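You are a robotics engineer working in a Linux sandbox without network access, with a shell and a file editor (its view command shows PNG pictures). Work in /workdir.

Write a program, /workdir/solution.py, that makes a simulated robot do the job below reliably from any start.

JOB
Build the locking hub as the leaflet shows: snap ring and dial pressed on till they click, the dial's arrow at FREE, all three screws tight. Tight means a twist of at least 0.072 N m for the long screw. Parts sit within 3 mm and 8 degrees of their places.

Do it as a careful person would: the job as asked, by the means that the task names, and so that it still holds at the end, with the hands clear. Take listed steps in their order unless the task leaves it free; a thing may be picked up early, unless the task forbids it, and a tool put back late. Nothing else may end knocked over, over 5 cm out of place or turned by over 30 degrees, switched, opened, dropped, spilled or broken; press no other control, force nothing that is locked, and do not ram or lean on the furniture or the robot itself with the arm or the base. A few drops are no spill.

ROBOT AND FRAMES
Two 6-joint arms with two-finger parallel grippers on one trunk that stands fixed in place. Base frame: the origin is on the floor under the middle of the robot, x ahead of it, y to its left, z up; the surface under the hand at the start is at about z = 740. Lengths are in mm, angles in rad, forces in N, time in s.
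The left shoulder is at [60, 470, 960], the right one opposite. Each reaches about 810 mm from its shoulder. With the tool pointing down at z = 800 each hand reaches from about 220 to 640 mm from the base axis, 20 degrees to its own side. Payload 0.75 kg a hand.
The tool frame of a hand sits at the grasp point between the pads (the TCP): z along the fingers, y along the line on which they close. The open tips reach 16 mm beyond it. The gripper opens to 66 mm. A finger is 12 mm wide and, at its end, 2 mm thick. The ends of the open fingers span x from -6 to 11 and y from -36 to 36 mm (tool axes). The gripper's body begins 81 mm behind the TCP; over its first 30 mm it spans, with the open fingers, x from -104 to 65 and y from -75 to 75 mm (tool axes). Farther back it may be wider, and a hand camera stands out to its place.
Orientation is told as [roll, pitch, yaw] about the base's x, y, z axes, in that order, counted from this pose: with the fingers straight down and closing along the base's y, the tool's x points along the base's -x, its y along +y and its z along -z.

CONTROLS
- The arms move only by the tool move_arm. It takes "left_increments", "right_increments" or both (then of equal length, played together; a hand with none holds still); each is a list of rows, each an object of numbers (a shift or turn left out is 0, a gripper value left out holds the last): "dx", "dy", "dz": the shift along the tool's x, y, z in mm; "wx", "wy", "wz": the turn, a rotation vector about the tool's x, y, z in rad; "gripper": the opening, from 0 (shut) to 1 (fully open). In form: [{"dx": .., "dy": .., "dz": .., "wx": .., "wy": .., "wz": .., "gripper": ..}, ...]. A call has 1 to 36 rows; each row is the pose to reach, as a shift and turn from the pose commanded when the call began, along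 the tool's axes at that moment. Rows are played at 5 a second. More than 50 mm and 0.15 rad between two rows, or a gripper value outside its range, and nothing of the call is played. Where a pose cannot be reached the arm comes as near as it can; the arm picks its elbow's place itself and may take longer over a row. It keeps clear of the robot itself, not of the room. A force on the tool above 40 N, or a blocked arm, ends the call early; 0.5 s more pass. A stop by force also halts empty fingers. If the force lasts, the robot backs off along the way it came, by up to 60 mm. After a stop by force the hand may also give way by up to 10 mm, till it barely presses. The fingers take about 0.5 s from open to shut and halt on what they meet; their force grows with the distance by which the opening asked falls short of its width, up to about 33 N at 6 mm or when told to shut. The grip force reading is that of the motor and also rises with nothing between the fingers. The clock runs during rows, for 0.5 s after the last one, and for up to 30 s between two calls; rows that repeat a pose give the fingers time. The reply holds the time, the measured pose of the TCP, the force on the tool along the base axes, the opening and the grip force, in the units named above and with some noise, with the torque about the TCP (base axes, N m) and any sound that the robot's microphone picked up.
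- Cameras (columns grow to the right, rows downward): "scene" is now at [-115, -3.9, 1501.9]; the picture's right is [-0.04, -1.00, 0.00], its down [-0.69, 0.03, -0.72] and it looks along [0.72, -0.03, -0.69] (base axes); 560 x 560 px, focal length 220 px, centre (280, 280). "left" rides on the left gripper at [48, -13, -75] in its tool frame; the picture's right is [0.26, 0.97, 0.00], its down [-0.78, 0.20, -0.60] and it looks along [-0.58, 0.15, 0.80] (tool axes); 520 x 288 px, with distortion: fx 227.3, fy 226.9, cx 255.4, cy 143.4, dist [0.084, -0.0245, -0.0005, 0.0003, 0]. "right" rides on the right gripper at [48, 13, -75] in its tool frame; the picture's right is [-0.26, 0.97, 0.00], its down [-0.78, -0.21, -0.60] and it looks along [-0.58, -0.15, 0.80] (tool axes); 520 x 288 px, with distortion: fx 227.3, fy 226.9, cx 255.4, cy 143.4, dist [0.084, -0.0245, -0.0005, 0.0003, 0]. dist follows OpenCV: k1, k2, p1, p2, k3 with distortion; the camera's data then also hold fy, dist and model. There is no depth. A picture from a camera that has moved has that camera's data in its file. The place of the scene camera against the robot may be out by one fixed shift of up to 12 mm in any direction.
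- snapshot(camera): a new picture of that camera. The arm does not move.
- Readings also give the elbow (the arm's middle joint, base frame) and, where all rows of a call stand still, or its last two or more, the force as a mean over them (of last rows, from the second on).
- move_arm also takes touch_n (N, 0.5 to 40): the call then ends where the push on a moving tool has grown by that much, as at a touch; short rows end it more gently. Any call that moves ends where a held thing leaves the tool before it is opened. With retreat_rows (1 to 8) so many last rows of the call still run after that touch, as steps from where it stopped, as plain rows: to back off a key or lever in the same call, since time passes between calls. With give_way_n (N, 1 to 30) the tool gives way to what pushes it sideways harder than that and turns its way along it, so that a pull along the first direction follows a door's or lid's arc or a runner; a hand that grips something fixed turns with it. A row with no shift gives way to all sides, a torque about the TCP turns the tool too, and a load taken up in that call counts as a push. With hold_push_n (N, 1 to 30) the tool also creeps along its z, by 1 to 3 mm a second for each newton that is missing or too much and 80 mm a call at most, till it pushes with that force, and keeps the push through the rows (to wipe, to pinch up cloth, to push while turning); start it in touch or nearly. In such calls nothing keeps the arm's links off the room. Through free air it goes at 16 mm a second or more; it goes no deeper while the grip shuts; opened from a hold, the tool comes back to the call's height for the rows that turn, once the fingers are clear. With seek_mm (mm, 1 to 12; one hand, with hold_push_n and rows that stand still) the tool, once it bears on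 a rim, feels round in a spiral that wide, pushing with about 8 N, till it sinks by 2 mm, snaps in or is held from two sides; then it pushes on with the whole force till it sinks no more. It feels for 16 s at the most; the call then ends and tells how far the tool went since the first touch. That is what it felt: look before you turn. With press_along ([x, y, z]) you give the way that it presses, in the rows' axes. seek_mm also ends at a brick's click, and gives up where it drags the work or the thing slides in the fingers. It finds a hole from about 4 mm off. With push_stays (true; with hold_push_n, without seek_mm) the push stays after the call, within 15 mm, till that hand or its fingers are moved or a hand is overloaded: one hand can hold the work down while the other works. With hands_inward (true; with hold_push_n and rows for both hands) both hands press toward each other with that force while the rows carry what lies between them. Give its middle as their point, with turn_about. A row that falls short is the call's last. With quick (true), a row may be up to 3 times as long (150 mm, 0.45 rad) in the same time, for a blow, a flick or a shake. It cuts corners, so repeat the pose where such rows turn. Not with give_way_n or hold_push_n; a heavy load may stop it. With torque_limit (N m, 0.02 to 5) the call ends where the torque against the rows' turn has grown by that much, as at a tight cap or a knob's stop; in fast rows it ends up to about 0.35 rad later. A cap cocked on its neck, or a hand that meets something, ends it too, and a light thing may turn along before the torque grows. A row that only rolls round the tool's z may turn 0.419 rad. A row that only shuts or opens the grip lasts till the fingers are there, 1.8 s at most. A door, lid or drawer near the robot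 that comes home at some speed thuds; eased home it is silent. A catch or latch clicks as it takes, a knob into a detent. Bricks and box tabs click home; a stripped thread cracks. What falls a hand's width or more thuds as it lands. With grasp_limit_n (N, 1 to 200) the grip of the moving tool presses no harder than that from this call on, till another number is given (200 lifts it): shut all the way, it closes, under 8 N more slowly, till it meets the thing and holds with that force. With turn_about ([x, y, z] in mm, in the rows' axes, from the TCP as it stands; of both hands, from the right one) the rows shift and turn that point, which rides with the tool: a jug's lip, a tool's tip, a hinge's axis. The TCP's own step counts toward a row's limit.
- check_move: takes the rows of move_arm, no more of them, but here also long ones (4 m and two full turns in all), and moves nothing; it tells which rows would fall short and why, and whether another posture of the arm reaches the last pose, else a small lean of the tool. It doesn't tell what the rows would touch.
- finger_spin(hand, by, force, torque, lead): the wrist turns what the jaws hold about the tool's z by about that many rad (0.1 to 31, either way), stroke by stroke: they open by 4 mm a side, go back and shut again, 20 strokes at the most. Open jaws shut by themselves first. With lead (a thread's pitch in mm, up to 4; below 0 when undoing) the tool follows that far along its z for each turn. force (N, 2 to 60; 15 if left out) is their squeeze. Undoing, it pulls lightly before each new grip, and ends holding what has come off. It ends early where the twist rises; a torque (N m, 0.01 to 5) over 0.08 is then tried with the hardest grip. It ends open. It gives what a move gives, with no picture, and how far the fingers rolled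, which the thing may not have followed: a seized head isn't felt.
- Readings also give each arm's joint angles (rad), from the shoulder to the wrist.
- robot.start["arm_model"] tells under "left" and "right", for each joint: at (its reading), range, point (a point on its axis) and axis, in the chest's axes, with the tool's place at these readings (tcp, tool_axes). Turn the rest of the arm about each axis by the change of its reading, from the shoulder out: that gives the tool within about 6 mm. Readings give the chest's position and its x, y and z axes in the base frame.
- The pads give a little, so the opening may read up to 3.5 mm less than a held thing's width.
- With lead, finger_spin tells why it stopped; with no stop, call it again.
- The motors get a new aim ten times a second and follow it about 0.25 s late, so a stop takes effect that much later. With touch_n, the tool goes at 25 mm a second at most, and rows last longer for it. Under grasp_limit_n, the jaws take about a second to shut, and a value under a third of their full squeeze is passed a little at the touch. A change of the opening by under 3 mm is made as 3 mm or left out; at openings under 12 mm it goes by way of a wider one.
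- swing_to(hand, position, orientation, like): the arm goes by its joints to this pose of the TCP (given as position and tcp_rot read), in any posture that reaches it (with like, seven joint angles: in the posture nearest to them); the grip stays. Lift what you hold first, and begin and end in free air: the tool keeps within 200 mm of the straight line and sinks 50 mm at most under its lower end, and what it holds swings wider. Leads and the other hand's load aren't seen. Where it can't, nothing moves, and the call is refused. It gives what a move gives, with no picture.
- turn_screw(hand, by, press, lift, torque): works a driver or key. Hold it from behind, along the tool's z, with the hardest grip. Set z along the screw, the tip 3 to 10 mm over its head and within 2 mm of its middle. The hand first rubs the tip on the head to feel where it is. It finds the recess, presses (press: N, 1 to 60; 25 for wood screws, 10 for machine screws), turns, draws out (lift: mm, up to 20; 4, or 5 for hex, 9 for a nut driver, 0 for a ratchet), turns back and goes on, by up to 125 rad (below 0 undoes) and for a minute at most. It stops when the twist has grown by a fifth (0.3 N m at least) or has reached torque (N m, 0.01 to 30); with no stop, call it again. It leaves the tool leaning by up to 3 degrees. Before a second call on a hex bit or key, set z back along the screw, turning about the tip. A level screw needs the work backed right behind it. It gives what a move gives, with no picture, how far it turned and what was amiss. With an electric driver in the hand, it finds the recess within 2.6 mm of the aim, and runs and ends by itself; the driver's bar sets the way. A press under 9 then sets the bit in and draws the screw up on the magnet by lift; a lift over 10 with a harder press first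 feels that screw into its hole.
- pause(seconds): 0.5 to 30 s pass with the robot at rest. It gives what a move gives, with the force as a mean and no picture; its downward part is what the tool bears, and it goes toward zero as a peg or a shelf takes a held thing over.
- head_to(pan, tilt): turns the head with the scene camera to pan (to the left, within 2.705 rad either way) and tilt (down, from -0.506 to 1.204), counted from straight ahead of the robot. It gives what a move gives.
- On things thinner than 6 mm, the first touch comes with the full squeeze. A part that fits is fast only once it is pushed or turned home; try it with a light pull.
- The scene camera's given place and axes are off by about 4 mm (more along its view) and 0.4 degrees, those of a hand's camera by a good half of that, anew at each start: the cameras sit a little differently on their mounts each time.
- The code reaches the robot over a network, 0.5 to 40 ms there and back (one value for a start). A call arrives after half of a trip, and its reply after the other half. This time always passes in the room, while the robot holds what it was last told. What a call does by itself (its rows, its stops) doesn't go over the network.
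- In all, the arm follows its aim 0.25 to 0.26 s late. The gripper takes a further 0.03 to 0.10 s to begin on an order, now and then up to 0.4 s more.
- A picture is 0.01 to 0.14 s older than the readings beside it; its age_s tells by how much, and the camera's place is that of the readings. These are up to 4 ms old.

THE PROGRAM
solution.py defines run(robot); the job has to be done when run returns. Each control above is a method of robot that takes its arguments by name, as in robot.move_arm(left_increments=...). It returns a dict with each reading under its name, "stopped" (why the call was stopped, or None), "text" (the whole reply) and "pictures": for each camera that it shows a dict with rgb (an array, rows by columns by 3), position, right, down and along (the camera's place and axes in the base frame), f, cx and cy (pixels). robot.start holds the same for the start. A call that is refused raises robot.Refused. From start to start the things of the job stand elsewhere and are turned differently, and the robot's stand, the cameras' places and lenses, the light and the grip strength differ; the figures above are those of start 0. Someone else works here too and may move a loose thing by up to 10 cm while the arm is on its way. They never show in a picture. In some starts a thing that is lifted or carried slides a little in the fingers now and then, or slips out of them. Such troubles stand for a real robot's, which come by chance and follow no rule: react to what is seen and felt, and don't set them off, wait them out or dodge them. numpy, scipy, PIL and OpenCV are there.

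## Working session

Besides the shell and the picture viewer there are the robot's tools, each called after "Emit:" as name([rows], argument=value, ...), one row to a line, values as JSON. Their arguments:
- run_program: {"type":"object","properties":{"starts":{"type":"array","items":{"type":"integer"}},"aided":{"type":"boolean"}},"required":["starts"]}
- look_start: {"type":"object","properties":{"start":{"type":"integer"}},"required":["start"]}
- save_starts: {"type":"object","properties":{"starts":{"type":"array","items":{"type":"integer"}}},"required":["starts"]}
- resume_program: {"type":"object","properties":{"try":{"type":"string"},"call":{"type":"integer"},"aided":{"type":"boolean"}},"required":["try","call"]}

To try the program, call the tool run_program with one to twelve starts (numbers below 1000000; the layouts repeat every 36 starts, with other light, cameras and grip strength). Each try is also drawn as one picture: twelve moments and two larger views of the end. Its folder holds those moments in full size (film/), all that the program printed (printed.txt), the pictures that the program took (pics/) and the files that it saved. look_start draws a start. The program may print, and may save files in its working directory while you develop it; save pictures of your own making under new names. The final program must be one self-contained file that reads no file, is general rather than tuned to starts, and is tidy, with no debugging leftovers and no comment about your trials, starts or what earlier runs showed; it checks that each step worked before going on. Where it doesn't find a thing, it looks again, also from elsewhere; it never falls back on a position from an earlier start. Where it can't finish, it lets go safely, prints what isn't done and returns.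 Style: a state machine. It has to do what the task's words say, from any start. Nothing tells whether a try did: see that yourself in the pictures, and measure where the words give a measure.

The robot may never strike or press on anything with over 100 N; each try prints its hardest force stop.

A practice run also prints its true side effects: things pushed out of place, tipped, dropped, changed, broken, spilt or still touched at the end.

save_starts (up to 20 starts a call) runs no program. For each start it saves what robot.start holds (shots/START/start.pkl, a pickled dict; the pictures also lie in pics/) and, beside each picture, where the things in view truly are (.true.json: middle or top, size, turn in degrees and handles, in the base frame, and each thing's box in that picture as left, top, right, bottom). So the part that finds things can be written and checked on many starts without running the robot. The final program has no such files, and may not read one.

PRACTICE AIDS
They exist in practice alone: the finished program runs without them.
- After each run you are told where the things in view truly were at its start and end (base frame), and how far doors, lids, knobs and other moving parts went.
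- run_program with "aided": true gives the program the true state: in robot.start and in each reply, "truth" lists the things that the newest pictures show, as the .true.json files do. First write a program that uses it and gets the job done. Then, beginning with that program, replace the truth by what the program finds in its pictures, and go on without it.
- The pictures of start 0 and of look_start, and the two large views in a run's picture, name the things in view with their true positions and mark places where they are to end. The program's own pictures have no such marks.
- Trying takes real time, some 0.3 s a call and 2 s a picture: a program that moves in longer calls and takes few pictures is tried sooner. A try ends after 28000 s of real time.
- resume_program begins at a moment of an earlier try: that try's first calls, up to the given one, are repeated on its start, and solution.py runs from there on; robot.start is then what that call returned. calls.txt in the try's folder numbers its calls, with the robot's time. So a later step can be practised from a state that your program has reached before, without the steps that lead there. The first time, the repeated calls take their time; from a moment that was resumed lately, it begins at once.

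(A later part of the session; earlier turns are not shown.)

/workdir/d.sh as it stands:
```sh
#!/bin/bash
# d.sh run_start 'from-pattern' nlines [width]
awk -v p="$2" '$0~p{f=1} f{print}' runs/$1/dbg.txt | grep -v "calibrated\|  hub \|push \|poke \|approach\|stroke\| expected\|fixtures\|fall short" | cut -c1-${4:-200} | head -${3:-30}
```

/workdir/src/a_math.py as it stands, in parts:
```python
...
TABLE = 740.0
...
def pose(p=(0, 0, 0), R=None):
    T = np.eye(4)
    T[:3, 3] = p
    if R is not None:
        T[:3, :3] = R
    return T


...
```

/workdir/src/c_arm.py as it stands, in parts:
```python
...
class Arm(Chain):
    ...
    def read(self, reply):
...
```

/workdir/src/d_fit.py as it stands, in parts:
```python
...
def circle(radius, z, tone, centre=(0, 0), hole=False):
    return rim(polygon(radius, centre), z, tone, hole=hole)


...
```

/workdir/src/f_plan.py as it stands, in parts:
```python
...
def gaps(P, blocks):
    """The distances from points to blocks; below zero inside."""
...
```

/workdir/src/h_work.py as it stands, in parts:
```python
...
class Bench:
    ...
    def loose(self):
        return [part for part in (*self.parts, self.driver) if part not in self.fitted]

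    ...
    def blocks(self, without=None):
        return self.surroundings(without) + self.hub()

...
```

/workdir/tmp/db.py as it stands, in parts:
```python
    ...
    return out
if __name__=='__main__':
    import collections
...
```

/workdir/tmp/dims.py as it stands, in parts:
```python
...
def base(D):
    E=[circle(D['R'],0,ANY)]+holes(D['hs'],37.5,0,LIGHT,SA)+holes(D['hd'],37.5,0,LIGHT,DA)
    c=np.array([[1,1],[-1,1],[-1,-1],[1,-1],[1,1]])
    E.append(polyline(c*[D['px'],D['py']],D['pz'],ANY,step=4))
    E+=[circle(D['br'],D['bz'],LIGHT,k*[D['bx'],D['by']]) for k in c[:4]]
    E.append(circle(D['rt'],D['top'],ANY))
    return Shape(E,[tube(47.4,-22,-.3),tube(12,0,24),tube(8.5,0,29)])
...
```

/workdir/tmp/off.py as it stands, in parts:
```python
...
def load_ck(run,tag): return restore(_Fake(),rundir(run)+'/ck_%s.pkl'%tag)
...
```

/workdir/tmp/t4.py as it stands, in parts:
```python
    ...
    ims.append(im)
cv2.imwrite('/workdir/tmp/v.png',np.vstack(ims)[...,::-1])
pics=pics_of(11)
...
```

```bash
cd /workdir; sed -n 1,330p src/k_job.py
```

```text
# ---------------------------------------------------------------- the job

IN_HAND = np.array([2.5, 0.5, 2.5, 0.02, 0.1, 0.04])
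AT_HUB = np.array([1.5, 1.5, 1.2, 0.006, 0.006, 0.006])
STILL = np.array([0.4, 0.4, 0.4, 0.002, 0.002, 0.002])
IN_PLACE = np.array([0.8, 0.8, 0.6, 0.008, 0.008, 0.02])
SLIDES = [(0, 0, 0), (0, 0, 0.12), (0, 0, -0.12), (0, 0, 0.24), (0, 0, -0.24), (-1.5, 3, 0), (1.5, -3, 0)]
WIDE_SLIDES = list(product((-4, 0, 4), (-5, 0, 5), (-0.5, -0.33, -0.16, 0, 0.16, 0.33, 0.5)))
NUDGES = [(-0.5, 0, 0), (-1.5, 0.6, 0), (-1.5, -0.6, 0), (0.3, 0, 0), (-2.3, 0, 0), (-0.7, 1.2, 0), (-0.7, -1.2, 0)]
BODY_TOP = 34.0
TWISTS = (0.14, 0.08)
PATIENCE = 14


class Job(Survey):
    """The state machine. Each state is a method that returns the next one.

    part: what is being worked on. move: how it is taken next. attempt: the move that last brought it to the hub.
    """

    def __init__(self, robot):
        super().__init__(robot)
        self.part, self.move, self.attempt = None, None, None
        self.post, self.driver_rest = np.zeros(3), None

    def slack_screws(self):
        return [part for part in self.parts if part.shape is SCREW and not part.tight]

    def progress(self):
        self.setbacks, self.attempt = 0, None
        mark_point(self, 'c%d%s' % (len(self.fitted), 't' * (3 - len(self.slack_screws()))))

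    # -- measuring

    def in_hand(self, arm, pictures, things=(), doubts=(), hiding=()):
        """Fits the held part, with whatever else is given; the first picture is from the holding hand."""
        part, grip, fits = arm.held.part, arm.tool @ pose(PINCH), []
        if not arm.holds():
            raise Trouble("the %s has left the fingers" % part.name)
        part.pose = arm.tool @ arm.held.pose
        doubts = {**dict(doubts), part: doubt(IN_HAND, part, grip) + doubt([0, 0, 0, 0, 0, 0.05])}
        for slides in (SLIDES, WIDE_SLIDES):
            starts = [grip @ twist([x, 0, z, 0, turn, 0]) @ inv(grip) @ part.pose for x, z, turn in slides]
            fits += [Fit([*things, part], pictures, doubts, starts={part: start}, riding={part: pictures[0]}, hiding=hiding)
                     for start in starts]
            fit = max(fits, key=lambda fit: fit.score(part) + fit.score())
            if fit.score(part) > 0.5:
                break
        held = keep_turn(part, arm.mount @ fit.between(pictures[0], part), arm.held.pose)
        say('  hand pics', [p.index for p in pictures], 'part', np.array([fit.score(part, p) for p in pictures]), 'hub', np.array([[fit.score(t, p) for p in pictures] for t in things]).ravel(), 'w', arm.width, 'slid', np.round(untwist(inv(arm.held.pose) @ held) * DEG, 1))
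        note(fit)
        arm.held.pose, part.pose = held if fit.score(part) > UNSEEN else arm.held.pose, None
        return fit

    def take_bearings(self, arm):
        """Sets an arm's belief of its place by a look at the hub; tells whether the hub was seen."""
        other = arm.partner
        held = [Thing(other.held.part.shape, other.tool @ other.held.pose)] if other.held else []
        camera = self.locate(arm, arm.look(other), arm.q, 14, [6, 6, 6, 0.03, 0.03, 0.03], held)
        if camera is not None:
            self.calibrate()
            arm.set_trim(camera @ inv(arm.tool @ arm.mount))
        return camera is not None

    def watch(self, arm, target, unlike=None):
        """Takes the other hand to where it can watch this one at work on a point."""
        eye = arm.partner
        for _ in range(3):
            self.travel(eye, self.posts(arm, target, unlike), OPENING)
            if self.take_bearings(eye):
                self.post = eye.tool[:3, 3]
                return
            unlike = apply(eye.tool, eye.mount[:3, 3])
        raise Trouble("the hub is not seen from the side")

    def watched(self, arm):
        return norm(arm.partner.tool[:3, 3] - self.post) < 15.0

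    def stereo(self, arm, earlier=()):
        """Pictures of the hub from both hands, what it is known by, the doubts about all these, and the rest of it."""
        pictures, (marks, rest) = [arm.look(), *earlier, arm.partner.look(arm)], self.landmarks()
        doubts = {mark: doubt(IN_PLACE) for mark in marks if mark.shape in (CAM, COVER)}
        doubts.update({picture: doubt(STILL if k else AT_HUB, picture, self.base.pose) for k, picture in enumerate(pictures)})
        return pictures, marks, doubts, rest

    def adopt(self, arm, fit, pictures, marks):
        """Takes over what a fit tells of the cameras' places and of the parts on the hub."""
        for hand, picture in ((arm, pictures[0]), (arm.partner, pictures[-1])):
            hand.set_trim(fit.poses[picture] @ inv(picture.pose) @ hand.trim)
        for mark in marks:
            if fit.score(mark) > SEEN:
                mark.pose = fit.poses[mark]

    def sight(self, arm, earlier=()):
        """Measures the held part against the hub; tells how well it shows in all, and from the side."""
        pictures, marks, doubts, rest = self.stereo(arm, earlier)
        fit = self.in_hand(arm, pictures, marks, doubts, rest)
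        self.adopt(arm, fit, pictures, marks)
        say('    off', np.round(self.offset(arm.tool @ arm.held.pose, 0) * DEG, 1), 'cams', *[np.round(untwist(inv(self.base.pose) @ fit.poses[p] @ inv(p.pose) @ self.base.pose) * DEG, 1) for p in pictures], truth_of(self, self.part, arm.tool @ arm.held.pose))
        return fit.score(self.part), fit.score(self.part, pictures[-1])

    def first_sight(self, arm):
        """Measures the held part over its mate: from a second side too, if the first one does not tell enough."""
        target = self.goal(self.part, self.part.entry)[:3, 3]
        self.watch(arm, target)
        if self.part is self.driver or min(self.sight(arm)) < FAINT:
            earlier = arm.partner.look(arm)
            self.watch(arm, target, earlier.pose[:3, 3])
            if self.sight(arm, [earlier])[0] < UNSEEN:
                raise Trouble("the %s is not seen in the fingers" % self.part.name)

    def offset(self, T, height):
        """How far a pose of the part is from the one over its mate at this height."""
        return untwist(inv(self.goal(self.part, height, self.move.turn)) @ T)

    # -- handling

    def holding_at(self, T):
        """The tool's pose that gives the held part this pose, or comes as near to that as the reach allows."""
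        arm = self.move.arm
        return arm.leant(T @ inv(arm.held.pose), arm.held.pose[:3, 3])

    def aim(self, height):
        """The tool's pose with the held part over its mate, at a height over the flange."""
        return self.holding_at(self.goal(self.part, height, self.move.turn))

    def lower(self, aside=(0, 0, 0)):
        """Lowers the held part on its mate as far as the fingers can follow it; tells its height over the flange."""
        arm, part = self.move.arm, self.part
        release = part.free + max(part.low - tips_height(inv(arm.held.pose)), 0)
        return arm.sink(shifted(self.aim(0), aside), arm.held.pose[:3, 3], release, part.push)

    def enter(self):
        """Sets the held part on its mate till the pictures show it lined up and in; tells its height over the flange."""
        arm, part = self.move.arm, self.part
        depth, short = min(4.5, part.entry - part.free), 4.0 if part.rod else 3.0
        self.first_sight(arm)
        for nudge in NUDGES:
            T, point = shifted(self.aim(part.entry), rot_z(arm.azimuth(arm.tool[:3, 3])) @ nudge), arm.held.pose[:3, 3]
            way = arm.approach(T, point, 0.55, short)
            arm.follow([way(height) for height in np.linspace(short, -depth - 0.5, 5)[1:]], free=False)
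            say('    stroke', arm.miss(T, point) @ rot_z(arm.azimuth(arm.tool[:3, 3])))
            arm.sink(T, point, 1.5 - depth, 3.0)
            seen, _ = self.sight(arm)
            off = self.offset(arm.tool @ arm.held.pose, 0)
            play = 3.5 if part.rod and off[2] < part.entry - 2.5 else part.play
            if seen > UNSEEN and norm(off[:2]) < play and norm(off[3:5]) < (0.25 if part.shape is COVER else 0.12):
                height = self.lower() if part.shape is PIN else off[2]
                if height < part.entry - depth + 2.7 or part is self.driver:
                    return height
        raise Trouble("the %s does not go in" % part.name)

    def let_go(self, arm):
        """Opens the fingers round the held part, and takes the hand off it."""
        part = arm.held.part
        arm.relax()
        part.pose, arm.held = arm.tool @ arm.held.pose, None
        arm.grip(min(arm.width + 6, OPENING), 3)
        arm.rise(part.hull(part.pose)[:, 2].max() - tips_height(arm.tool) + 14)

    def leave(self):
        """Lets the part go at the place on the table that it was brought to."""
        place = self.move.place
        self.let_go(self.move.arm)
        self.part.pose = pose([*self.part.pose[:2, 3], place[2, 3]], place[:3, :3])
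        self.setbacks += 0.5

    # -- states: getting ready

    def prepare(self):
        """Measures the cameras and the arms, and finds everything."""
        for arm in self.arms:
            if not arm.learn_camera():
                self.overlook(arm, 260, 330)
                arm.learn_camera()
        first = self.find_base()
        for arm in (first, first.partner):
            self.gauge(arm, FAR_VIEWS, 25.0)
        self.survey()
        for arm in self.arms:
            self.gauge(arm, NEAR_VIEWS)
        mark_point(self, 'c0')
        return self.choose

    def search(self):
        """Looks for what is missing: on the table, and then on the hub if it has been there."""
        self.survey()
        if self.part.pose is not None:
            return self.plan
        self.setbacks += 2
        return self.inspect if self.attempt else self.choose

    def choose(self):
        """Takes up the next step of the leaflet."""
        self.part = next((part for part in self.parts if part not in self.fitted), None)
        if self.part is None or self.setbacks > PATIENCE:
            return self.finish
        if self.part.shape is DIAL and self.slack_screws():
            self.part = next((screw for screw in self.slack_screws() if screw.owed > 0), self.driver)
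            if self.part is not self.driver:
                return self.run_down
        if self.part.pose is None:
            return self.search
        on_hub = self.attempt and norm((self.part.pose - self.goal(self.part, 0))[:2, 3]) < 12 and not lying(self.part.pose)
        return self.inspect if on_hub else self.plan

    # -- states: taking a part

    def plan(self):
        """Chooses the hand and the grip."""
        part = self.part
        part.pose = self.grounded(part)
        if part.shape is SCREW:
            part.mate = COVER
        if part is self.driver:
            self.move = self.driver_grip(self.slack_screws())
        elif lying(part.pose):
            ends = [part.pose, part.pose @ pose([0, 0, part.height], rot_x(np.pi))][:1 + (part.shape is PIN)]
            self.move, part.pose = max(((self.raising(part, T), T) for T in ends), key=lambda pair: pair[0].worth)
        else:
            self.move = self.route(part)
        if self.move.worth < -1:
            self.doubt_place(part)
            raise Trouble("no hand can take the " + part.name)
        say('PLAN', part.name, self.move.arm.side, 'worth %.2f' % self.move.worth, 'at', np.round(part.pose[:3, 3]), 'tilt %.2f' % tilt_of(part.pose), 'lean %.2f' % np.arccos(-self.move.grip[2, 2]), 'heading', round(np.degrees(heading_of(part.pose @ self.move.grip))), 'turn', round(np.degrees(self.move.turn)), None if self.move.place is None else self.move.place[:2, 3], self.move.dragged, 't', round(REC.t))
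        return self.close_in

    def way_up(self):
        """The direction from which the fingers come to the part."""
        return self.part.pose[:3, 2] if self.part.leans(self.part.pose) else UP

    def close_in(self):
        """Measures the part from beside it and from just over it."""
        part, arm, grip = self.part, self.move.arm, self.move.grip
        self.use(arm)
        arm.set_trim(np.eye(4))
        self.travel(arm, self.vantage(arm, part, (part.pose @ grip)[:3, :3]), OPENING)
        first, clutter, before = arm.look(), [Clutter(self.blocks(part))], part.pose
        sigmas = LEANING if part.leans(before) else RESTING
        score, found = spot(part.shape, [first], [before], 18, sigmas, part.period, hiding=clutter)
        say('  first pic', first.index, 'score %.2f' % score, np.round(untwist(inv(part.pose) @ keep_turn(part, found, part.pose)) * DEG, 1), truth_of(self, part, found))
        note_pose(first, part.shape, found)
        if score < FAINT:
            self.follow_lead(part)
            raise Trouble("the %s is not where it was" % part.name)
        part.pose = keep_turn(part, found, before)
        if norm(untwist(inv(before) @ part.pose)[3:]) > 0.2:
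            self.setbacks += 1
            return self.plan if self.setbacks <= PATIENCE else self.finish
        T, up = part.pose @ grip, self.way_up()
        self.travel(arm, shifted(T, up * ((part.hull(part.pose) @ up).max() - (apply(T, PAD) @ up).min() + 16)))
        second, ray = arm.look(), unit(part.pose[:3, 3] - first.pose[:3, 3])
        doubts = {part: doubt(sigmas * [0.7, 0.7, 1, 1, 1, 0.6], part, pose(part.pose[:3, 3])),
                  first: doubt(STILL, first, part.pose)}
        fit = max((Fit([part], [first, second], doubts, (6, 4, 2), {part: shifted(part.pose, ray * depth)}, hiding=clutter)
                   for depth in (0, -4, 4, -8, 8)), key=lambda fit: fit.score(first) + fit.score(second))
        say('  second pic', second.index, 'score', np.array([fit.score(first), fit.score(second)]), np.round(untwist(inv(part.pose) @ fit.poses[part]) * DEG, 1), fit.poses[part][:3, 3])
        note(fit)
        if min(fit.score(first), fit.score(second)) < UNSEEN or fit.score() < FAINT:
            self.doubt_place(part)
            raise Trouble("the two views of the %s do not agree" % part.name)
        part.pose = keep_turn(part, fit.poses[part], part.pose)
        return self.pick

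    def pick(self):
        """Takes the part and lifts it."""
        part, arm, grip = self.part, self.move.arm, self.move.grip
        T, flat = part.pose @ grip, lying(part.pose)
        bearing, span = 8.0 if part.shape is COVER else 4.0 * flat, 5.0 if flat and part.shape is SCREW else part.span
        arm.grip(part.opening, 1)
        way = arm.approach(T, PINCH, 0.8 if part.shape is COVER else 1.2, 8.0, 18.0, self.way_up())
        arm.follow([way(height) for height in (6, 4, 2, 0)], free=not bearing)
        if bearing:
            arm.press(shifted(T, UP * (arm.miss(T, PINCH)[2] - 1.0)), PINCH, -UP * bearing, rows=2)
        say('  miss', arm.miss(T, PINCH))
        if arm.grip(0, grasp_limit_n=part.squeeze):
            arm.grip(0)
        if bearing:
            arm.relax()
        say('  width', arm.width, 'force', arm.squeeze)
        shallow = part.shape is COVER and arm.width < 39.6 and not self.move.dragged
        if abs(arm.width - span + 1.0) > np.clip(0.22 * span, 1.7, 3.5) or arm.squeeze < 4.0 or shallow:
            self.doubt_place(part)
            raise Trouble("the fingers missed the " + part.name)
        held = inv(arm.tool) @ part.pose
        held[1, 3] -= apply(held @ grip, PINCH)[1]
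        lift, arm.held, part.pose = self.lift(part), Hold(part, held, arm.width), None
        part.leads = []
        if self.move.dragged:
            return self.drag
        if part is self.driver:
            self.driver_rest = arm.q, held
        arm.rise(lift)
        self.in_hand(arm, [arm.look()])
        return self.tighten if part is self.driver else self.insert if self.move.place is None else self.set_down

    def drag(self):
        """Draws the part over the table to where it can be lifted."""
        arm = self.move.arm
        T = self.move.place @ inv(arm.held.pose)
        if arm.line(shifted(T, UP * (arm.tool[2, 3] - 1.0 - T[2, 3])), 8.0, free=False):
            self.move.place = pose(self.move.place[:3, 3], rot_z(yaw_of(arm.tool @ arm.held.pose)))
        self.leave()
        return self.choose

    def set_down(self):
        """Puts the part on the table, to be taken anew."""
        arm, place = self.move.arm, self.move.place
        self.use(arm)
        arm.set_trim(np.eye(4))
        self.travel(arm, self.holding_at(shifted(place, UP * 18)))
        self.in_hand(arm, [arm.look()])
        arm.sink(self.holding_at(place), arm.held.pose[:3, 3], -8.0, 3.0)
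        self.leave()
        return self.choose

    # -- states: fitting a part

    def insert(self):
        """Enters the held part and lowers it."""
        arm, part = self.move.arm, self.part
        mark_point(self, 'h%d' % len(self.fitted))
        part.pressed, arm.heard = False, False
        over = self.aim(part.entry + 13)
        self.attempt, self.move.axes = self.move, over[:3, :3]
        self.travel(arm, over)
        self.enter()
        if part.shape is SCREW:
```

```bash
cd /workdir; sed -n 331,600p src/k_job.py
```

```text
            return self.feed
        if part.free < part.entry and part.shape is not PIN:
            self.lower()
        mark_point(self, 'i%d' % len(self.fitted))
        self.let_go(arm)
        return self.inspect

    def feed(self):
        """Takes a screw on through the body, drawing the cover's hole over the body's on the way."""
        arm, screw = self.move.arm, self.part
        arm.sink(self.aim(0), arm.held.pose[:3, 3], BODY_TOP + 10, 3.0)
        screw.mate = BASE
        for k in range(8):
            aside = polar(0.45 * k ** 0.5, 2.4 * k)
            arm.line(shifted(self.aim(BODY_TOP + 8), aside), 1.5, free=False)
            self.sight(arm)
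            arm.line(shifted(self.aim(BODY_TOP + 3), aside), 1.5, free=False)
            if self.lower(aside) < BODY_TOP - 5:
                self.let_go(arm)
                return self.inspect
        raise Trouble("the screw does not find the body's hole")

    def inspect(self):
        """Measures how the part sits on the hub."""
        self.move = self.attempt
        arm, part = self.move.arm, self.part
        home = self.goal(part, part.seat, self.move.turn)
        top = apply(home, [0, 0, part.height])
        if not self.watched(arm):
            self.use(arm)
        self.travel(arm, watch_pose(arm, self.move.axes, top, 140 + part.radius, self.blocks()), OPENING)
        if not self.watched(arm):
            self.watch(arm, top)
        pictures, marks, doubts, rest = self.stereo(arm)
        part.pose = home
        doubts[part] = doubt([2, 2, 12, 0.1, 0.1, 0.1])
        fits = [Fit([*marks, part], pictures, doubts, starts={part: shifted(home, UP * z)}, hiding=rest)
                for z in np.arange(0, min(part.entry - part.seat, 40) + 3, 3.0)]
        fit = max(fits, key=lambda fit: fit.score(part) + fit.score())
        note(fit)
        self.adopt(arm, fit, pictures, marks)
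        say('  inspect pics', [p.index for p in pictures], 'part', np.array([fit.score(part, p) for p in pictures]), 'hub', np.array([[fit.score(t, p) for p in pictures] for t in marks]).ravel(), 'off', np.round(untwist(inv(home) @ keep_turn(part, fit.poses[part], home)) * DEG, 1), truth_of(self, part, home))
        part.pose = keep_turn(part, fit.poses[part], home) if fit.score(part) > UNSEEN else None
        mark_point(self, 'n%d' % len(self.fitted))
        if part.pose is None:
            raise Trouble("the %s is not seen on the hub" % part.name)
        return self.judge

    def judge(self):
        """Decides what the part on the hub still needs."""
        part = self.part
        off = self.offset(part.pose, part.seat)
        lined_up = norm(off[:2]) < part.play + 1.5 and norm(off[3:5]) < 0.15 and abs(off[5]) < 0.1
        seated = lined_up and off[2] < (9.0 if part.shape is SCREW else 2.5)
        if seated and (part.pressed or not part.force):
            if part.shape not in (CAM, COVER, DIAL):
                part.pose = self.goal(part, part.seat, self.move.turn)
            self.fitted.append(part)
            self.progress()
            return self.choose
        self.setbacks += 0.5
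        say('  JUDGE not seated', np.round(off * DEG, 1))
        if self.setbacks > PATIENCE:
            return self.finish
        return self.press if lined_up and part.force and part.pose[2, 3] < FLANGE + part.entry else self.plan

    def press(self):
        """Presses the part home with the fingertips."""
        arm, part, R = self.move.arm, self.part, self.move.axes
        tip = fingertip(R)
        T = pose(apply(part.pose, [0, 0, part.height]) - R @ tip, R)
        self.travel(arm, shifted(T, UP * 16), 20.0 if part.shape is SNAP_RING else 0.0)
        way = arm.approach(T, tip, 0.6)
        arm.follow([way(height) for height in (1.5, 0, -1.5)], free=False)
        for force in np.linspace(8, part.force, 6):
            stopped = arm.press(shifted(T, UP * (arm.miss(T, tip)[2] - 1.0)), tip, -UP * force, rows=2)
            say('    poke %.0f' % force, arm.miss(T, tip) @ rot_z(arm.azimuth(T[:3, 3])), 'F', np.round(arm.force @ rot_z(arm.azimuth(T[:3, 3]))), extra(arm.reply)[:80])
            if arm.heard or stopped:
                break
        part.pressed = arm.heard or part.shape is PIN or self.setbacks > 3
        self.setbacks += 0.5
        arm.relax()
        arm.rise(20)
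        return self.inspect

    # -- states: the screws

    def run_down(self):
        """Runs a screw down with the fingers, stroke by stroke."""
        screw = self.part
        arm, poses = self.finger_stroke(screw)
        if len(poses) < 6:
            raise Trouble("no hand can turn the screw")
        head, poses = apply(inv(poses[0]) @ screw.pose, [0, 0, 62]), poses[::2]
        self.use(arm)
        self.travel(arm, shifted(poses[len(poses) // 2], UP * 30), OPENING)
        self.take_bearings(arm)
        arm.follow([arm.joints(shifted(T, UP * 22)) for T in poses[len(poses) // 2::-1]], FINGER_GAP)
        stroke = [arm.joints(T) for T in poses]
        way = arm.approach(poses[0], head, 1.0, 11.0, 20.0)
        arm.follow([way(height) for height in (8, 5, 2, 0)], grasp_limit_n=200)
        misses = 0
        while screw.owed > 0 and misses < 4:
            start = heading_of(arm.tool)
            m0 = arm.miss(poses[0], head)
            stopped = arm.follow([stroke[0], *stroke], 0.0, free=False)
            if 6.2 < arm.width < 10.2 and not stopped:
                screw.owed -= max(wrap(start - heading_of(arm.tool)), 0.2)
            else:
                misses += 1
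            say('    turn owed %.1f' % screw.owed, 'm0', np.round(m0, 1), 'm1', np.round(arm.miss(poses[-1], head), 1), 'w', arm.width, 'F', np.round(arm.force))
            arm.follow([stroke[-1]] * 2 + (stroke[::-1] if screw.owed > 0 else []), FINGER_GAP, free=False)
        arm.rise(25)
        arm.look(); say('   ', truth_of(self, screw, screw.pose))
        mark_point(self, 'r%d' % self.parts.index(screw))
        if screw.owed > 0:
            raise Trouble("the fingers do not get hold of the screw")
        return self.choose

    def tighten(self):
        """Sets the driver on each screw that its grip suits, and sweeps it round till the twist is reached."""
        arm, driver = self.move.arm, self.driver
        self.setbacks += 1
        mark_point(self, 'd%d' % self.setbacks)
        for screw in self.slack_screws():
            driver.home, points = screw.home, hand_points(arm.width)
            place, grip = self.goal(driver, driver.entry + 3), inv(arm.held.pose)
            poses = longest_arc(arm, swing(arm, place, grip), points, self.surroundings())[:36]
            turns = [yaw_of(inv(place) @ T @ arm.held.pose) for T in poses]
            if not turns or not (screw.tried_by(yaw_of(place) + turns[0], SWING_STEP * len(turns)) & screw.untried).any():
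                continue
            self.move.turn = turns[0]
            say('TIGHTEN', self.parts.index(screw), 'arc', round(np.degrees(SWING_STEP * len(turns))), 'from', round(np.degrees(yaw_of(place) + turns[0])), screw.untried.astype(int), truth_of(self, screw, screw.pose))
            self.travel(arm, self.aim(driver.entry + 13))
            if self.enter() > driver.entry + 2.5:
                screw.untried[:] = False
            else:
                screw.tight = self.twist(turns)
                screw.untried &= ~screw.tried_by(yaw_of(place) + turns[0], SWING_STEP * len(turns))
            arm.relax()
            arm.rise(18)
            self.use(arm)
            self.in_hand(arm, [arm.look()]); say('   tight', screw.tight, truth_of(self, screw, screw.pose))
            if screw.tight:
                self.progress()
            elif not screw.untried.any():
                screw.owed, screw.untried[:] = 6 * np.pi, True
        return self.stow

    def twist(self, turns):
        """Sweeps the driver through these turns; tells whether the twist rose to its limit and stayed."""
        arm, driver = self.move.arm, self.driver
        self.park(arm.partner)
        tip, stops = arm.held.pose[:3, 3], []
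        height = arm.miss(self.aim(0), tip)[2] - 1.0
        while len(turns) > 1 and len(stops) < 8:
            poses = [self.goal(driver, height, turn) @ inv(arm.held.pose) for turn in turns]
            arm.press(poses[0], tip, -UP * 8.0, rows=2)
            stopped = arm.sweep(poses[1:], tip, -UP * 8.0, torque_limit=TWISTS[len(stops) % 2])
            stops.append(yaw_of(inv(self.goal(driver, 0)) @ arm.tool @ arm.held.pose))
            say('    swept from %.0f to %.0f' % (np.degrees(turns[0]), np.degrees(stops[-1])), 'tip', np.round(apply(inv(self.goal(driver, 0)) @ arm.tool, tip), 1), 'tq', arm.reply[arm.side + '_ft_torque'], 'F', np.round(arm.force), 'w', arm.width)
            if "torque" not in (stopped or ""):
                break
            if len(stops) > 1 and abs(wrap(stops[-1] - stops[-2])) < 0.35:
                return True
            turns = [stops[-1], *[turn for turn in turns if wrap(turn - stops[-1]) < -0.03]]
        return False

    def stow(self):
        """Puts the driver back in its holder."""
        arm, (q, held) = self.move.arm, self.driver_rest
        self.use(arm)
        arm.set_trim(np.eye(4))
        rest = arm.true_pose(q) @ held
        self.travel(arm, self.holding_at(shifted(rest, UP * 54)))
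        for k in range(12):
            self.in_hand(arm, [arm.look()])
            T, tip = self.holding_at(shifted(rest, polar(1.4 * k ** 0.5, 2.4 * k))), arm.held.pose[:3, 3]
            arm.approach(shifted(T, UP * 39), tip, 0.8)
            if arm.sink(T, tip, 2.0, 3.0) < 12.0:
                self.let_go(arm)
                arm.look(); say('   stowed', truth_of(self, self.driver, self.driver.pose))
                return self.choose
        raise Trouble("the driver does not go into its holder")

    # -- states: setbacks, and the end

    def recover(self):
        """Frees the hands after a setback. A part that is still held is tried again or put down."""
        for arm in self.arms:
            arm.grip(None)
            if not arm.holds():
                if arm.held:
                    place = self.goal(self.part, self.part.entry)
                    over_hub = self.attempt is self.move and norm((arm.tool @ arm.held.pose - place)[:2, 3]) < 20
                    self.part.pose, self.part.dropped, arm.held = place if over_hub else None, True, None
                arm.grip(min(arm.width + 8, OPENING))
            if arm.tool[2, 3] < 900:
                arm.line(arm.raised(arm.tool, arm.tool[2, 3] + 35), 6.0)
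        holding = any(arm.held for arm in self.arms)
        if self.setbacks > PATIENCE + 3 * holding:
            return self.finish
        if not self.floors:
            return self.prepare
        if not holding:
            if self.setbacks % 4 >= 3:
                self.survey()
            return self.choose
        if self.part is self.driver:
            return self.stow
        if self.part.shape is SCREW:
            self.part.mate = COVER
            return self.insert
        way_down = self.way_down(self.move.arm)
        if self.move.place is None and (way_down.worth < 0 or self.part.rod and self.setbacks < 3):
            return self.insert
        self.move = way_down if way_down.worth >= 0 else self.move
        return self.set_down

    def finish(self):
        """Lets go of what is still held, on whatever is under it, and takes the hands away."""
        for arm in self.arms:
            if arm.held:
                arm.sink(arm.tool, PINCH, TABLE - arm.tool[2, 3], 3.0)
                self.let_go(arm)
            self.park(arm)
        return None

    def report(self):
        undone = ["the %s is not fitted" % part.name for part in self.parts if part not in self.fitted]
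        undone += ["a screw is not tight" for screw in self.slack_screws() if screw in self.fitted]
        print("Not done: %s." % "; ".join(undone) if undone else "The hub is built.")


def run(robot):
    job = Job(robot)
    state = job.prepare
    while state:
        try:
            state = state()
        except (Trouble, robot.Refused, np.linalg.LinAlgError) as trouble:
            print("Setback: %s." % trouble)
            job.setbacks += 1
            state = job.recover if job.setbacks < PATIENCE + 8 else None
    job.report()
```

```bash
cd /workdir; ./d.sh 053_start5 '== c4' 90 210
```

```text
== c4 call 412 t 523 real 1045
PLAN snap ring left worth 2.21 at [345. 235. 764.] tilt 0.00 lean 0.42 heading -125 turn 40 None False t 523
  first pic 103 score 0.75 [-0.9  0.7  2.1 -0.1  0.1  0. ] TRUE 344 231 z764..770 yaw -36 tilt 0
  second pic 104 score [0.75 0.85] [ 0.   0.1  0.2  0.2  0.1 -0.1] [344.78 235.67 766.31]
  miss [ 0.06 -0.12 -0.49]
  width 27.4 force 33.0
  hand pics [105] part [0.73] hub [] w 27.4 slid [-0.1  0.5  0.3  0.3 -0.2 -0. ]
== h4 call 426 t 542 real 1062
  hand pics [107, 108] part [0.81 0.4 ] hub [0.84 0.86] w 27.4 slid [ 0.   0.5  0.4  0.3 -0.4 -0. ]
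    off [-0.3  0.3 45.3  0.2 -0.7 -0.1] cams [ 0.4  0.  -1.8 -0.1 -0.1 -0. ] [0.2 0.1 0.2 0.  0.  0. ] TRUE 495 -15 z814..820 yaw 41 tilt 0
  hand pics [111, 109, 112] part [0.8  0.38 0.64] hub [0.86 0.87 0.83] w 27.4 slid [-0.  -0.  -0.1 -0.3 -0.2 -0. ]
    off [-0.5  0.5 43.7  0.1 -0.9 -0.1] cams [ 0.7 -0.3 -0.7 -0.2 -0.1  0. ] [ 0.1  0.2  0.2  0.  -0.   0. ] [ 0.  -0.1 -0.3  0.   0.  -0. ] TRUE 495 -15 z812..818 yaw 41 tilt 0
  hand pics [113, 114] part [0.65 0.54] hub [0.83 0.82] w 27.4 slid [-0.1  1.6  0.7 10.7  0.5  0. ]
    off [-0.2  0.5 30.5 10.4  0.2 -0.2] cams [ 0.  -0.1  0.3 -0.  -0.1 -0. ] [ 0.1  0.1  0.3 -0.  -0.  -0. ] TRUE 496 -16 z796..808 yaw 40 tilt 11
  hand pics [115, 116] part [0.71 0.58] hub [0.75 0.82] w 27.4 slid [-0.1  0.5  0.2 13.8  0.5  0. ]
    off [-0.2 -0.1 29.7 13.4  0.4  0.2] cams [-0.1 -0.4 -0.   0.  -0.   0. ] [ 0.1  0.   0.3  0.  -0.  -0. ] TRUE 496 -16 z795..808 yaw 41 tilt 15
  hand pics [117, 118] part [0.71 0.64] hub [0.73 0.79] w 27.4 slid [ 0.   0.6  0.3 13.8  0.2  0. ]
    off [-0.  -0.1 29.9 13.3  1.   0.5] cams [ 0.7 -0.4 -0.6  0.   0.1  0.1] [-0.2  0.   0.1  0.   0.   0. ] TRUE 496 -16 z795..809 yaw 40 tilt 15
TROUBLE Trouble the hand met something on its way down in insert setbacks 0 t 582
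== h4 call 466 t 589 real 1139
  hand pics [120, 121] part [0.65 0.14] hub [0.26 0.85] w 27.4 slid [-0.1  1.1 -1.   4.3  0.7 -0. ]
    off [ 0.   5.4 43.2  5.3  0.5 -0.2] cams [ 0.1  0.   0.6 -0.  -0.1 -0. ] [ 0.  0. -0. -0. -0.  0.] TRUE 496 -15 z814..821 yaw 36 tilt 2
  hand pics [124, 122, 125] part [0.66 0.19 0.  ] hub [0.31 0.85 0.9 ] w 27.4 slid [-0.1  1.2  0.1  0.7  0.4  0. ]
    off [-0.2  5.8 43.6  5.9  0.9 -0.2] cams [-0.2  0.1  0.6 -0.  -0.   0. ] [-0. -0.  0. -0. -0.  0.] [ 0.2 -0.   0.3 -0.  -0.   0. ] TRUE 496 -16 z814..821 yaw 36 tilt 2
TROUBLE Trouble the hand met something on its way down in insert setbacks 1 t 609
== h4 call 486 t 614 real 1180
TROUBLE Trouble the hand was stopped on its way in insert setbacks 2 t 617
== h4 call 493 t 622 real 1191
  hand pics [127, 128] part [0.61 0.08] hub [0.3 0.8] w 27.4 slid [ 0.1  1.1 -0.2 -0.3 -0.5 -0. ]
    off [ 1.9  0.2 46.1 -0.3 -0.5 -0.5] cams [-0.   0.9 -0.  -0.  -0.   0. ] [-0.1 -0.  -0.1  0.   0.  -0. ] TRUE 502 -20 z816..827 yaw 36 tilt 8
  hand pics [131, 129, 132] part [0.61 0.22 0.  ] hub [0.54 0.8  0.92] w 27.4 slid [-0.   0.5  0.  -0.1  0.3  0. ]
    off [ 2.6 -0.3 47.2 -0.6 -0.3 -0.5] cams [ 0.6  0.8  0.6 -0.  -0.   0. ] [-0.  -0.  -0.1  0.   0.  -0. ] [-0.1  0.  -0.  -0.  -0.  -0. ] TRUE 502 -20 z816..827 yaw 36 tilt 8
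TROUBLE Trouble the hand met something on its way down in insert setbacks 3 t 640
== h4 call 512 t 645 real 1224
  hand pics [134, 135] part [0.61 0.14] hub [0.28 0.86] w 27.4 slid [ 0.  -0.7 -0.   0.2 -0.  -0. ]
    off [ 0.3 -2.2 46.1  0.2 -0.3 -0.8] cams [ 0.3 -0.2  0.3  0.   0.  -0. ] [ 0.1 -0.1 -0.1  0.   0.  -0. ] TRUE 502 -22 z816..826 yaw 35 tilt 7
  hand pics [138, 136, 139] part [0.6 0.  0.3] hub [0.37 0.85 0.82] w 27.4 slid [-0.   1.2  0.  -0.5  0.4  0. ]
    off [ 0.4 -0.4 46.5 -0.3  0.1 -0.8] cams [-0.1  0.7  0.9 -0.  -0.   0. ] [-0.  -0.1 -0.2  0.   0.  -0. ] [ 0.1  0.2  0.2 -0.  -0.   0. ] TRUE 502 -22 z816..826 yaw 35 tilt 7
TROUBLE Trouble the hand met something on its way down in insert setbacks 4 t 665
== h4 call 532 t 672 real 1268
  hand pics [141, 142] part [0.61 0.35] hub [0.3 0.8] w 27.4 slid [-0.   0.1 -0.   0.2  0.2  0. ]
    off [ 0.1 -0.6 47.8 -0.  -0.1 -0.9] cams [ 0.2  0.1  0.6 -0.  -0.   0. ] [ 0.3  0.4  0.7  0.   0.  -0. ] TRUE 502 -22 z817..827 yaw 35 tilt 7
  hand pics [145, 143, 146] part [0.62 0.36 0.  ] hub [0.25 0.79 0.85] w 27.4 slid [ 0.  -0.1  0.2 -2.7  0.1 -0. ]
    off [ 0.7 -1.4 48.3 -2.8  0.  -0.8] cams [ 0.2  0.1  0.5 -0.  -0.   0. ] [ 0.   0.1  0.2  0.  -0.  -0. ] [ 0.   0.1  0.1 -0.  -0.   0. ] TRUE 502 -22 z818..828 yaw 35 tilt 7
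TROUBLE Trouble the hand met something on its way down in insert setbacks 5 t 690
== h4 call 552 t 696 real 1318
  hand pics [148, 149] part [0.59 0.09] hub [0.22 0.85] w 27.4 slid [-0.  -0.8 -0.2  2.8  0.1  0. ]
    off [ 1.1 -1.7 45.7  3.   0.2 -0.5] cams [ 0.2 -0.3  0.   0.   0.   0. ] [-0.  -0.3 -0.3  0.   0.  -0. ] TRUE 502 -21 z816..825 yaw 36 tilt 4
  hand pics [152, 150, 153] part [0.55 0.   0.3 ] hub [0.27 0.86 0.8 ] w 27.4 slid [ 0.   0.1  0.9 -5.6 -0.5  0. ]
    off [ 1.2 -1.  47.  -2.8 -0.2 -0.3] cams [-0.4  0.4  0.2 -0.  -0.   0. ] [-0.1 -0.2 -0.2  0.   0.  -0. ] [ 0.1  0.1  0.2  0.  -0.   0. ] TRUE 503 -21 z816..825 yaw 36 tilt 4
  hand pics [154, 155] part [0.85 0.55] hub [0.21 0.79] w 27.2 slid [ 0.1 -2.8 -0.2  3.7 -0.7  0. ]
    off [ 1.3 -5.6 30.9  3.  -0.4 -0.1] cams [ 1.3 -0.8  0.   0.  -0.1 -0. ] [-0.1 -0.2 -0.3  0.  -0.   0. ] TRUE 503 -22 z801..809 yaw 35 tilt 4
  hand pics [156, 157] part [0.89 0.74] hub [0.34 0.8 ] w 27.2 slid [ 0.1 -2.2  0.7 -0.4 -0.9 -0. ]
    off [ 2.4 -4.2 31.7 -0.9 -0.7  0.1] cams [ 1.1 -0.1  0.2  0.1 -0.   0. ] [-0.2  0.   0.1  0.  -0.   0. ] TRUE 500 -18 z801..808 yaw 36 tilt 2
  hand pics [158, 159] part [0.87 0.36] hub [0.41 0.8 ] w 27.2 slid [ 0.1 -0.8  0.9  0.9 -0.6 -0. ]
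    off [ 0.3 -2.4 31.1  0.9 -0.6 -0. ] cams [ 0.8 -1.1  0.4  0.1 -0.1 -0. ] [ 0.1  0.  -0.  -0.  -0.  -0. ] TRUE 496 -16 z798..808 yaw 35 tilt 7
  hand pics [160, 161] part [0.8  0.12] hub [0.47 0.78] w 27.2 slid [ 0.   0.5  0.5  0.4 -0.1  0. ]
    off [ 0.5 -1.4 30.3  0.8  0.1  0.7] cams [-0.1 -0.7 -0.1  0.  -0.   0.1] [ 0.1  0.1  0.1 -0.  -0.   0. ] TRUE 496 -15 z796..807 yaw 35 tilt 9
== i4 call 601 t 757 real 1431
  NO CHECKED WAY
TROUBLE Trouble the hand was stopped on its way in inspect setbacks 6 t 764
 sought snap ring 0.25 0 None 
 sought snap ring 0.17 0 None 
  NO CHECKED WAY
  inspect pics [227, 228] part [0.29 0.71] hub [0.28 0.84] off [ 0.1 -0.6  1.4 -1.   0.1  0. ] TRUE 495 -15 z796..802 yaw 35 tilt 0
== n4 call 831 t 976 real 1684
  JUDGE not seated [ 0.1 -0.6  1.4 -1.   0.1  0. ]
TROUBLE Trouble the hand met something on its way down in press setbacks 9.5 t 990
  NO CHECKED WAY
TROUBLE Trouble the hand was stopped on its way in inspect setbacks 10.5 t 1023
 sought snap ring 0.28 0 None 
 sought snap ring 0.19 0 None 
  NO CHECKED WAY
  inspect pics [294, 295] part [0.26 0.83] hub [0.25 0.86] off [-0.1 -0.1  2.3  0.8 -1.3  0. ] TRUE 495 -15 z796..802 yaw 35 tilt 0
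== n4 call 1071 t 1231 real 1942
  JUDGE not seated [-0.1 -0.1  2.3  0.8 -1.3  0. ]
  NO CHECKED WAY
TROUBLE Trouble the hand was stopped on its way in press setbacks 14.0 t 1234
END t 1234 real 1944 fitted 4 tight 0 troubles 11
```

```bash
cd /workdir; cat tmp/t6.py; cat tmp/t3.py; cat tmp/off.py; ls shots | tr '\n' ' '; ls runs | tail -16 | tr '\n' ' '
```

```text
exec(open('/workdir/tmp/off.py').read())
def say(*a): pass
runs=['048_start1']+['049_start%d'%k for k in (0,2,5,6,8,10,11,13,14,17,18)]
if len(sys.argv)>1: runs=[r for r in runs if r.split('start')[1] in sys.argv[1].split(',')]
for r in runs:
    w=load_ck(r,'found'); out=[]; t0=time.time()
    for p in (*w.parts,w.driver): p.dropped=False
    w.driver.entry, w.driver.free = 60, 59.5
    for part in w.parts:
        if part.shape is DIAL:
            for s in w.slack_screws():
                arm,poses=w.finger_stroke(s); out.append('[%s%d]'%(arm.side[0],np.degrees(SWING_STEP*len(poses))))
            m=w.driver_grip(w.slack_screws()); out.append('drv %.1f lean %.1f'%(m.worth,np.arccos(-m.grip[2,2]) if m.arm else -1))
        w.part=part; s=part.name.split()[-1][:3] if part.shape not in (SNAP_RING,CLUTCH) else part.name[:3]
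        for k in range(4):
            try: w.plan()
            except Trouble as t: s+=' FAIL(%d,%d)'%tuple(part.pose[:2,3]); break
            m=w.move; s+=' %s%.1f'%(m.arm.side[0],m.worth)
            if m.place is None: break
            s+=('~' if m.dragged else '>')+'(%d,%d)'%tuple(m.place[:2,3]); part.pose=m.place
        out.append(s); part.pose=w.goal(part,part.seat,w.move.turn); w.fitted.append(part)
    print(r,w.base.pose[:2,3].round(),' | '.join(out),'%.0fs'%(time.time()-t0))
exec(open('/workdir/tmp/sv.py').read())
def say(*a): pass
for r in [SRUNS[int(k)] for k in sys.argv[1].split(',')]:
    w,pics,edgy,truth,OFF=fresh(r); t1=time.time(); print(r,'fixtures' if w.floors else 'NO FIXTURES')
    w.find_parts(pics,edgy)
    for p in (*w.parts,w.driver):
        ts=[t for t in truth if t['name']==p.name]
        def err(T):
            c=p.hull(T).mean(0)-OFF; t=min(ts,key=lambda t:norm(c-t['centre'])); return c-t['centre'],t
        s=''
        if p.pose is not None:
            e,t=err(p.pose); s='err %s tilt %d/%d'%(np.round(e),np.degrees(tilt_of(p.pose)),t['tilt'])
            if p.period: s+=' yaw %d'%np.degrees(wrap(yaw_of(p.pose)-np.radians(t['yaw']+90),p.period))
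            s+=' leads %s'%[round(norm(err(T)[0])) for T in p.leads]
        bad=p.pose is None or norm(e)>11
        if bad or len(sys.argv)>2 or p.score<0.6 or (p is not w.driver and max(t['tilt'],np.degrees(tilt_of(p.pose)))>3): print('  ','BAD' if bad else '',p.name,'%.2f'%p.score,s)
    print('  t %.1f'%(time.time()-t1),flush=True)
    with open(rundir(r)+'/ck_found.pkl','wb') as f: _P(f).dump((0,w))
# offline access to a checkpoint: w=load_ck(run,tag)
import os,sys
exec(open('/workdir/tmp/env.py').read())
os.makedirs('/tmp/off',exist_ok=True); os.chdir('/tmp/off')
exec(open('/workdir/tmp/dev.py').read())
def say(*a): print(*a)
def note(*a): pass
def note_pose(*a): pass
class _Fake: start={}; Refused=Exception
def load_ck(run,tag): return restore(_Fake(),rundir(run)+'/ck_%s.pkl'%tag)
def newpic(e):
    p=Picture(e['pic'],e['place'].copy()); p.blocked=np.unpackbits(e['blocked'])[:p.blocked.size].reshape(p.blocked.shape); p.index=-1; return p
0 1 10 11 12 13 14 15 16 17 18 19 2 3 36 37 38 39 4 40 41 42 43 44 45 46 47 48 49 5 50 51 52 53 54 55 6 7 8 9 050_start0 051_start0 051_start1 052_start1 053_start1 053_start10 053_start14 053_start17 053_start3 053_start36 053_start38 053_start4 053_start5 053_start6 053_start7 053_start9 
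```

```bash
cd /workdir; ./d.sh 053_start4 '== c9' 40 190; ls shots/4 shots/4/pics
```

```text
== c9 call 596 t 729 real 1358
TROUBLE Trouble no hand can take the hub cover in plan setbacks 0 t 729
TROUBLE Trouble no hand can take the hub cover in plan setbacks 1 t 736
TROUBLE Trouble no hand can take the hub cover in plan setbacks 2 t 742
 sought long screw 0.52 1 None 
PLAN hub cover left worth -0.67 at [627.   6. 740.] tilt 0.00 lean 0.94 heading -62 turn 90 [620.  50.] True t 831
  first pic 183 score 0.77 [-1.5  0.2 -0.3  0.5 -0.4 -0.8] TRUE 623 7 z740..760 yaw 77 tilt 0
  second pic 184 score [0.76 0.66] [-0.5  1.3  1.3 -0.3  0.3 -0.4] [624.69   4.56 741.23]
  miss [ 0.53 -1.09  2.27]
  width 36.7 force 26.7
TROUBLE Trouble no hand can take the hub cover in plan setbacks 3.5 t 873
TROUBLE Trouble no hand can take the hub cover in plan setbacks 4.5 t 881
TROUBLE Trouble no hand can take the hub cover in plan setbacks 5.5 t 889
TROUBLE Trouble no hand can take the hub cover in plan setbacks 6.5 t 898
 sought long screw 0.57 0 (array([619., 152., 753.]), 0) TRUE 608 235 z752..816 yaw 4 tilt 0
TROUBLE Trouble no hand can take the hub cover in plan setbacks 7.5 t 981
TROUBLE Trouble no hand can take the hub cover in plan setbacks 8.5 t 995
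TROUBLE Trouble no hand can take the hub cover in plan setbacks 9.5 t 1001
TROUBLE Trouble no hand can take the hub cover in plan setbacks 10.5 t 1008
END t 1008 real 1706 fitted 9 tight 0 troubles 11
shots/4:
pics
start.pkl

shots/4/pics:
000_left.json
000_left.png
000_left.true.json
000_right.json
000_right.png
000_right.true.json
000_scene.json
000_scene.png
000_scene.true.json
```

```bash
cd /workdir; cat > tmp/map.py <<'E'
exec(open('/workdir/tmp/off.py').read())
def draw_map(w,extra=(),name='/workdir/tmp/v.png',S=0.9):
    xs,ys=np.arange(800,150,-1/S),np.arange(620,-620,-1/S)
    P=np.stack(np.meshgrid(xs,ys,TABLE-1,indexing='ij'),-1)[:,:,0]
    img=np.full(P.shape[:2]+(3,),255,np.uint8)
    B=np.array(w.blocks()[1:])
    h=np.zeros(P.shape[:2])
    for b in B: h=np.where(gaps(P,[b])[...,0]<0,np.maximum(h,b[6]-TABLE),h)
    img[h>0]=(220-np.clip(h[h>0],0,90)*2)[:,None]
    px=lambda p:(int((620-p[1])*S),int((800-p[0])*S))
    for g in w.tabletop[w.margin>25]: cv2.circle(img,px(g),0,(0,160,0))
    for a in w.arms:
        for r in (500,560,620,680): cv2.circle(img,px(a.shoulder),int(r*S),(255,120,0),1)
    for p in w.loose():
        if p.pose is not None: cv2.putText(img,p.name.split()[-1],px(p.pose[:3,3]),0,0.4,(0,0,255))
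    for e in extra: cv2.circle(img,px(e),4,(255,0,255),-1)
    cv2.imwrite(name,img)
if __name__=='__main__':
    w=load_ck(sys.argv[1],sys.argv[2]); draw_map(w); print(w.base.pose[:3,3])
E
export OMP_NUM_THREADS=1 OPENBLAS_NUM_THREADS=1; python3 tmp/map.py 053_start4 c9
```

```text
[497.12 -16.7  770.  ]
```

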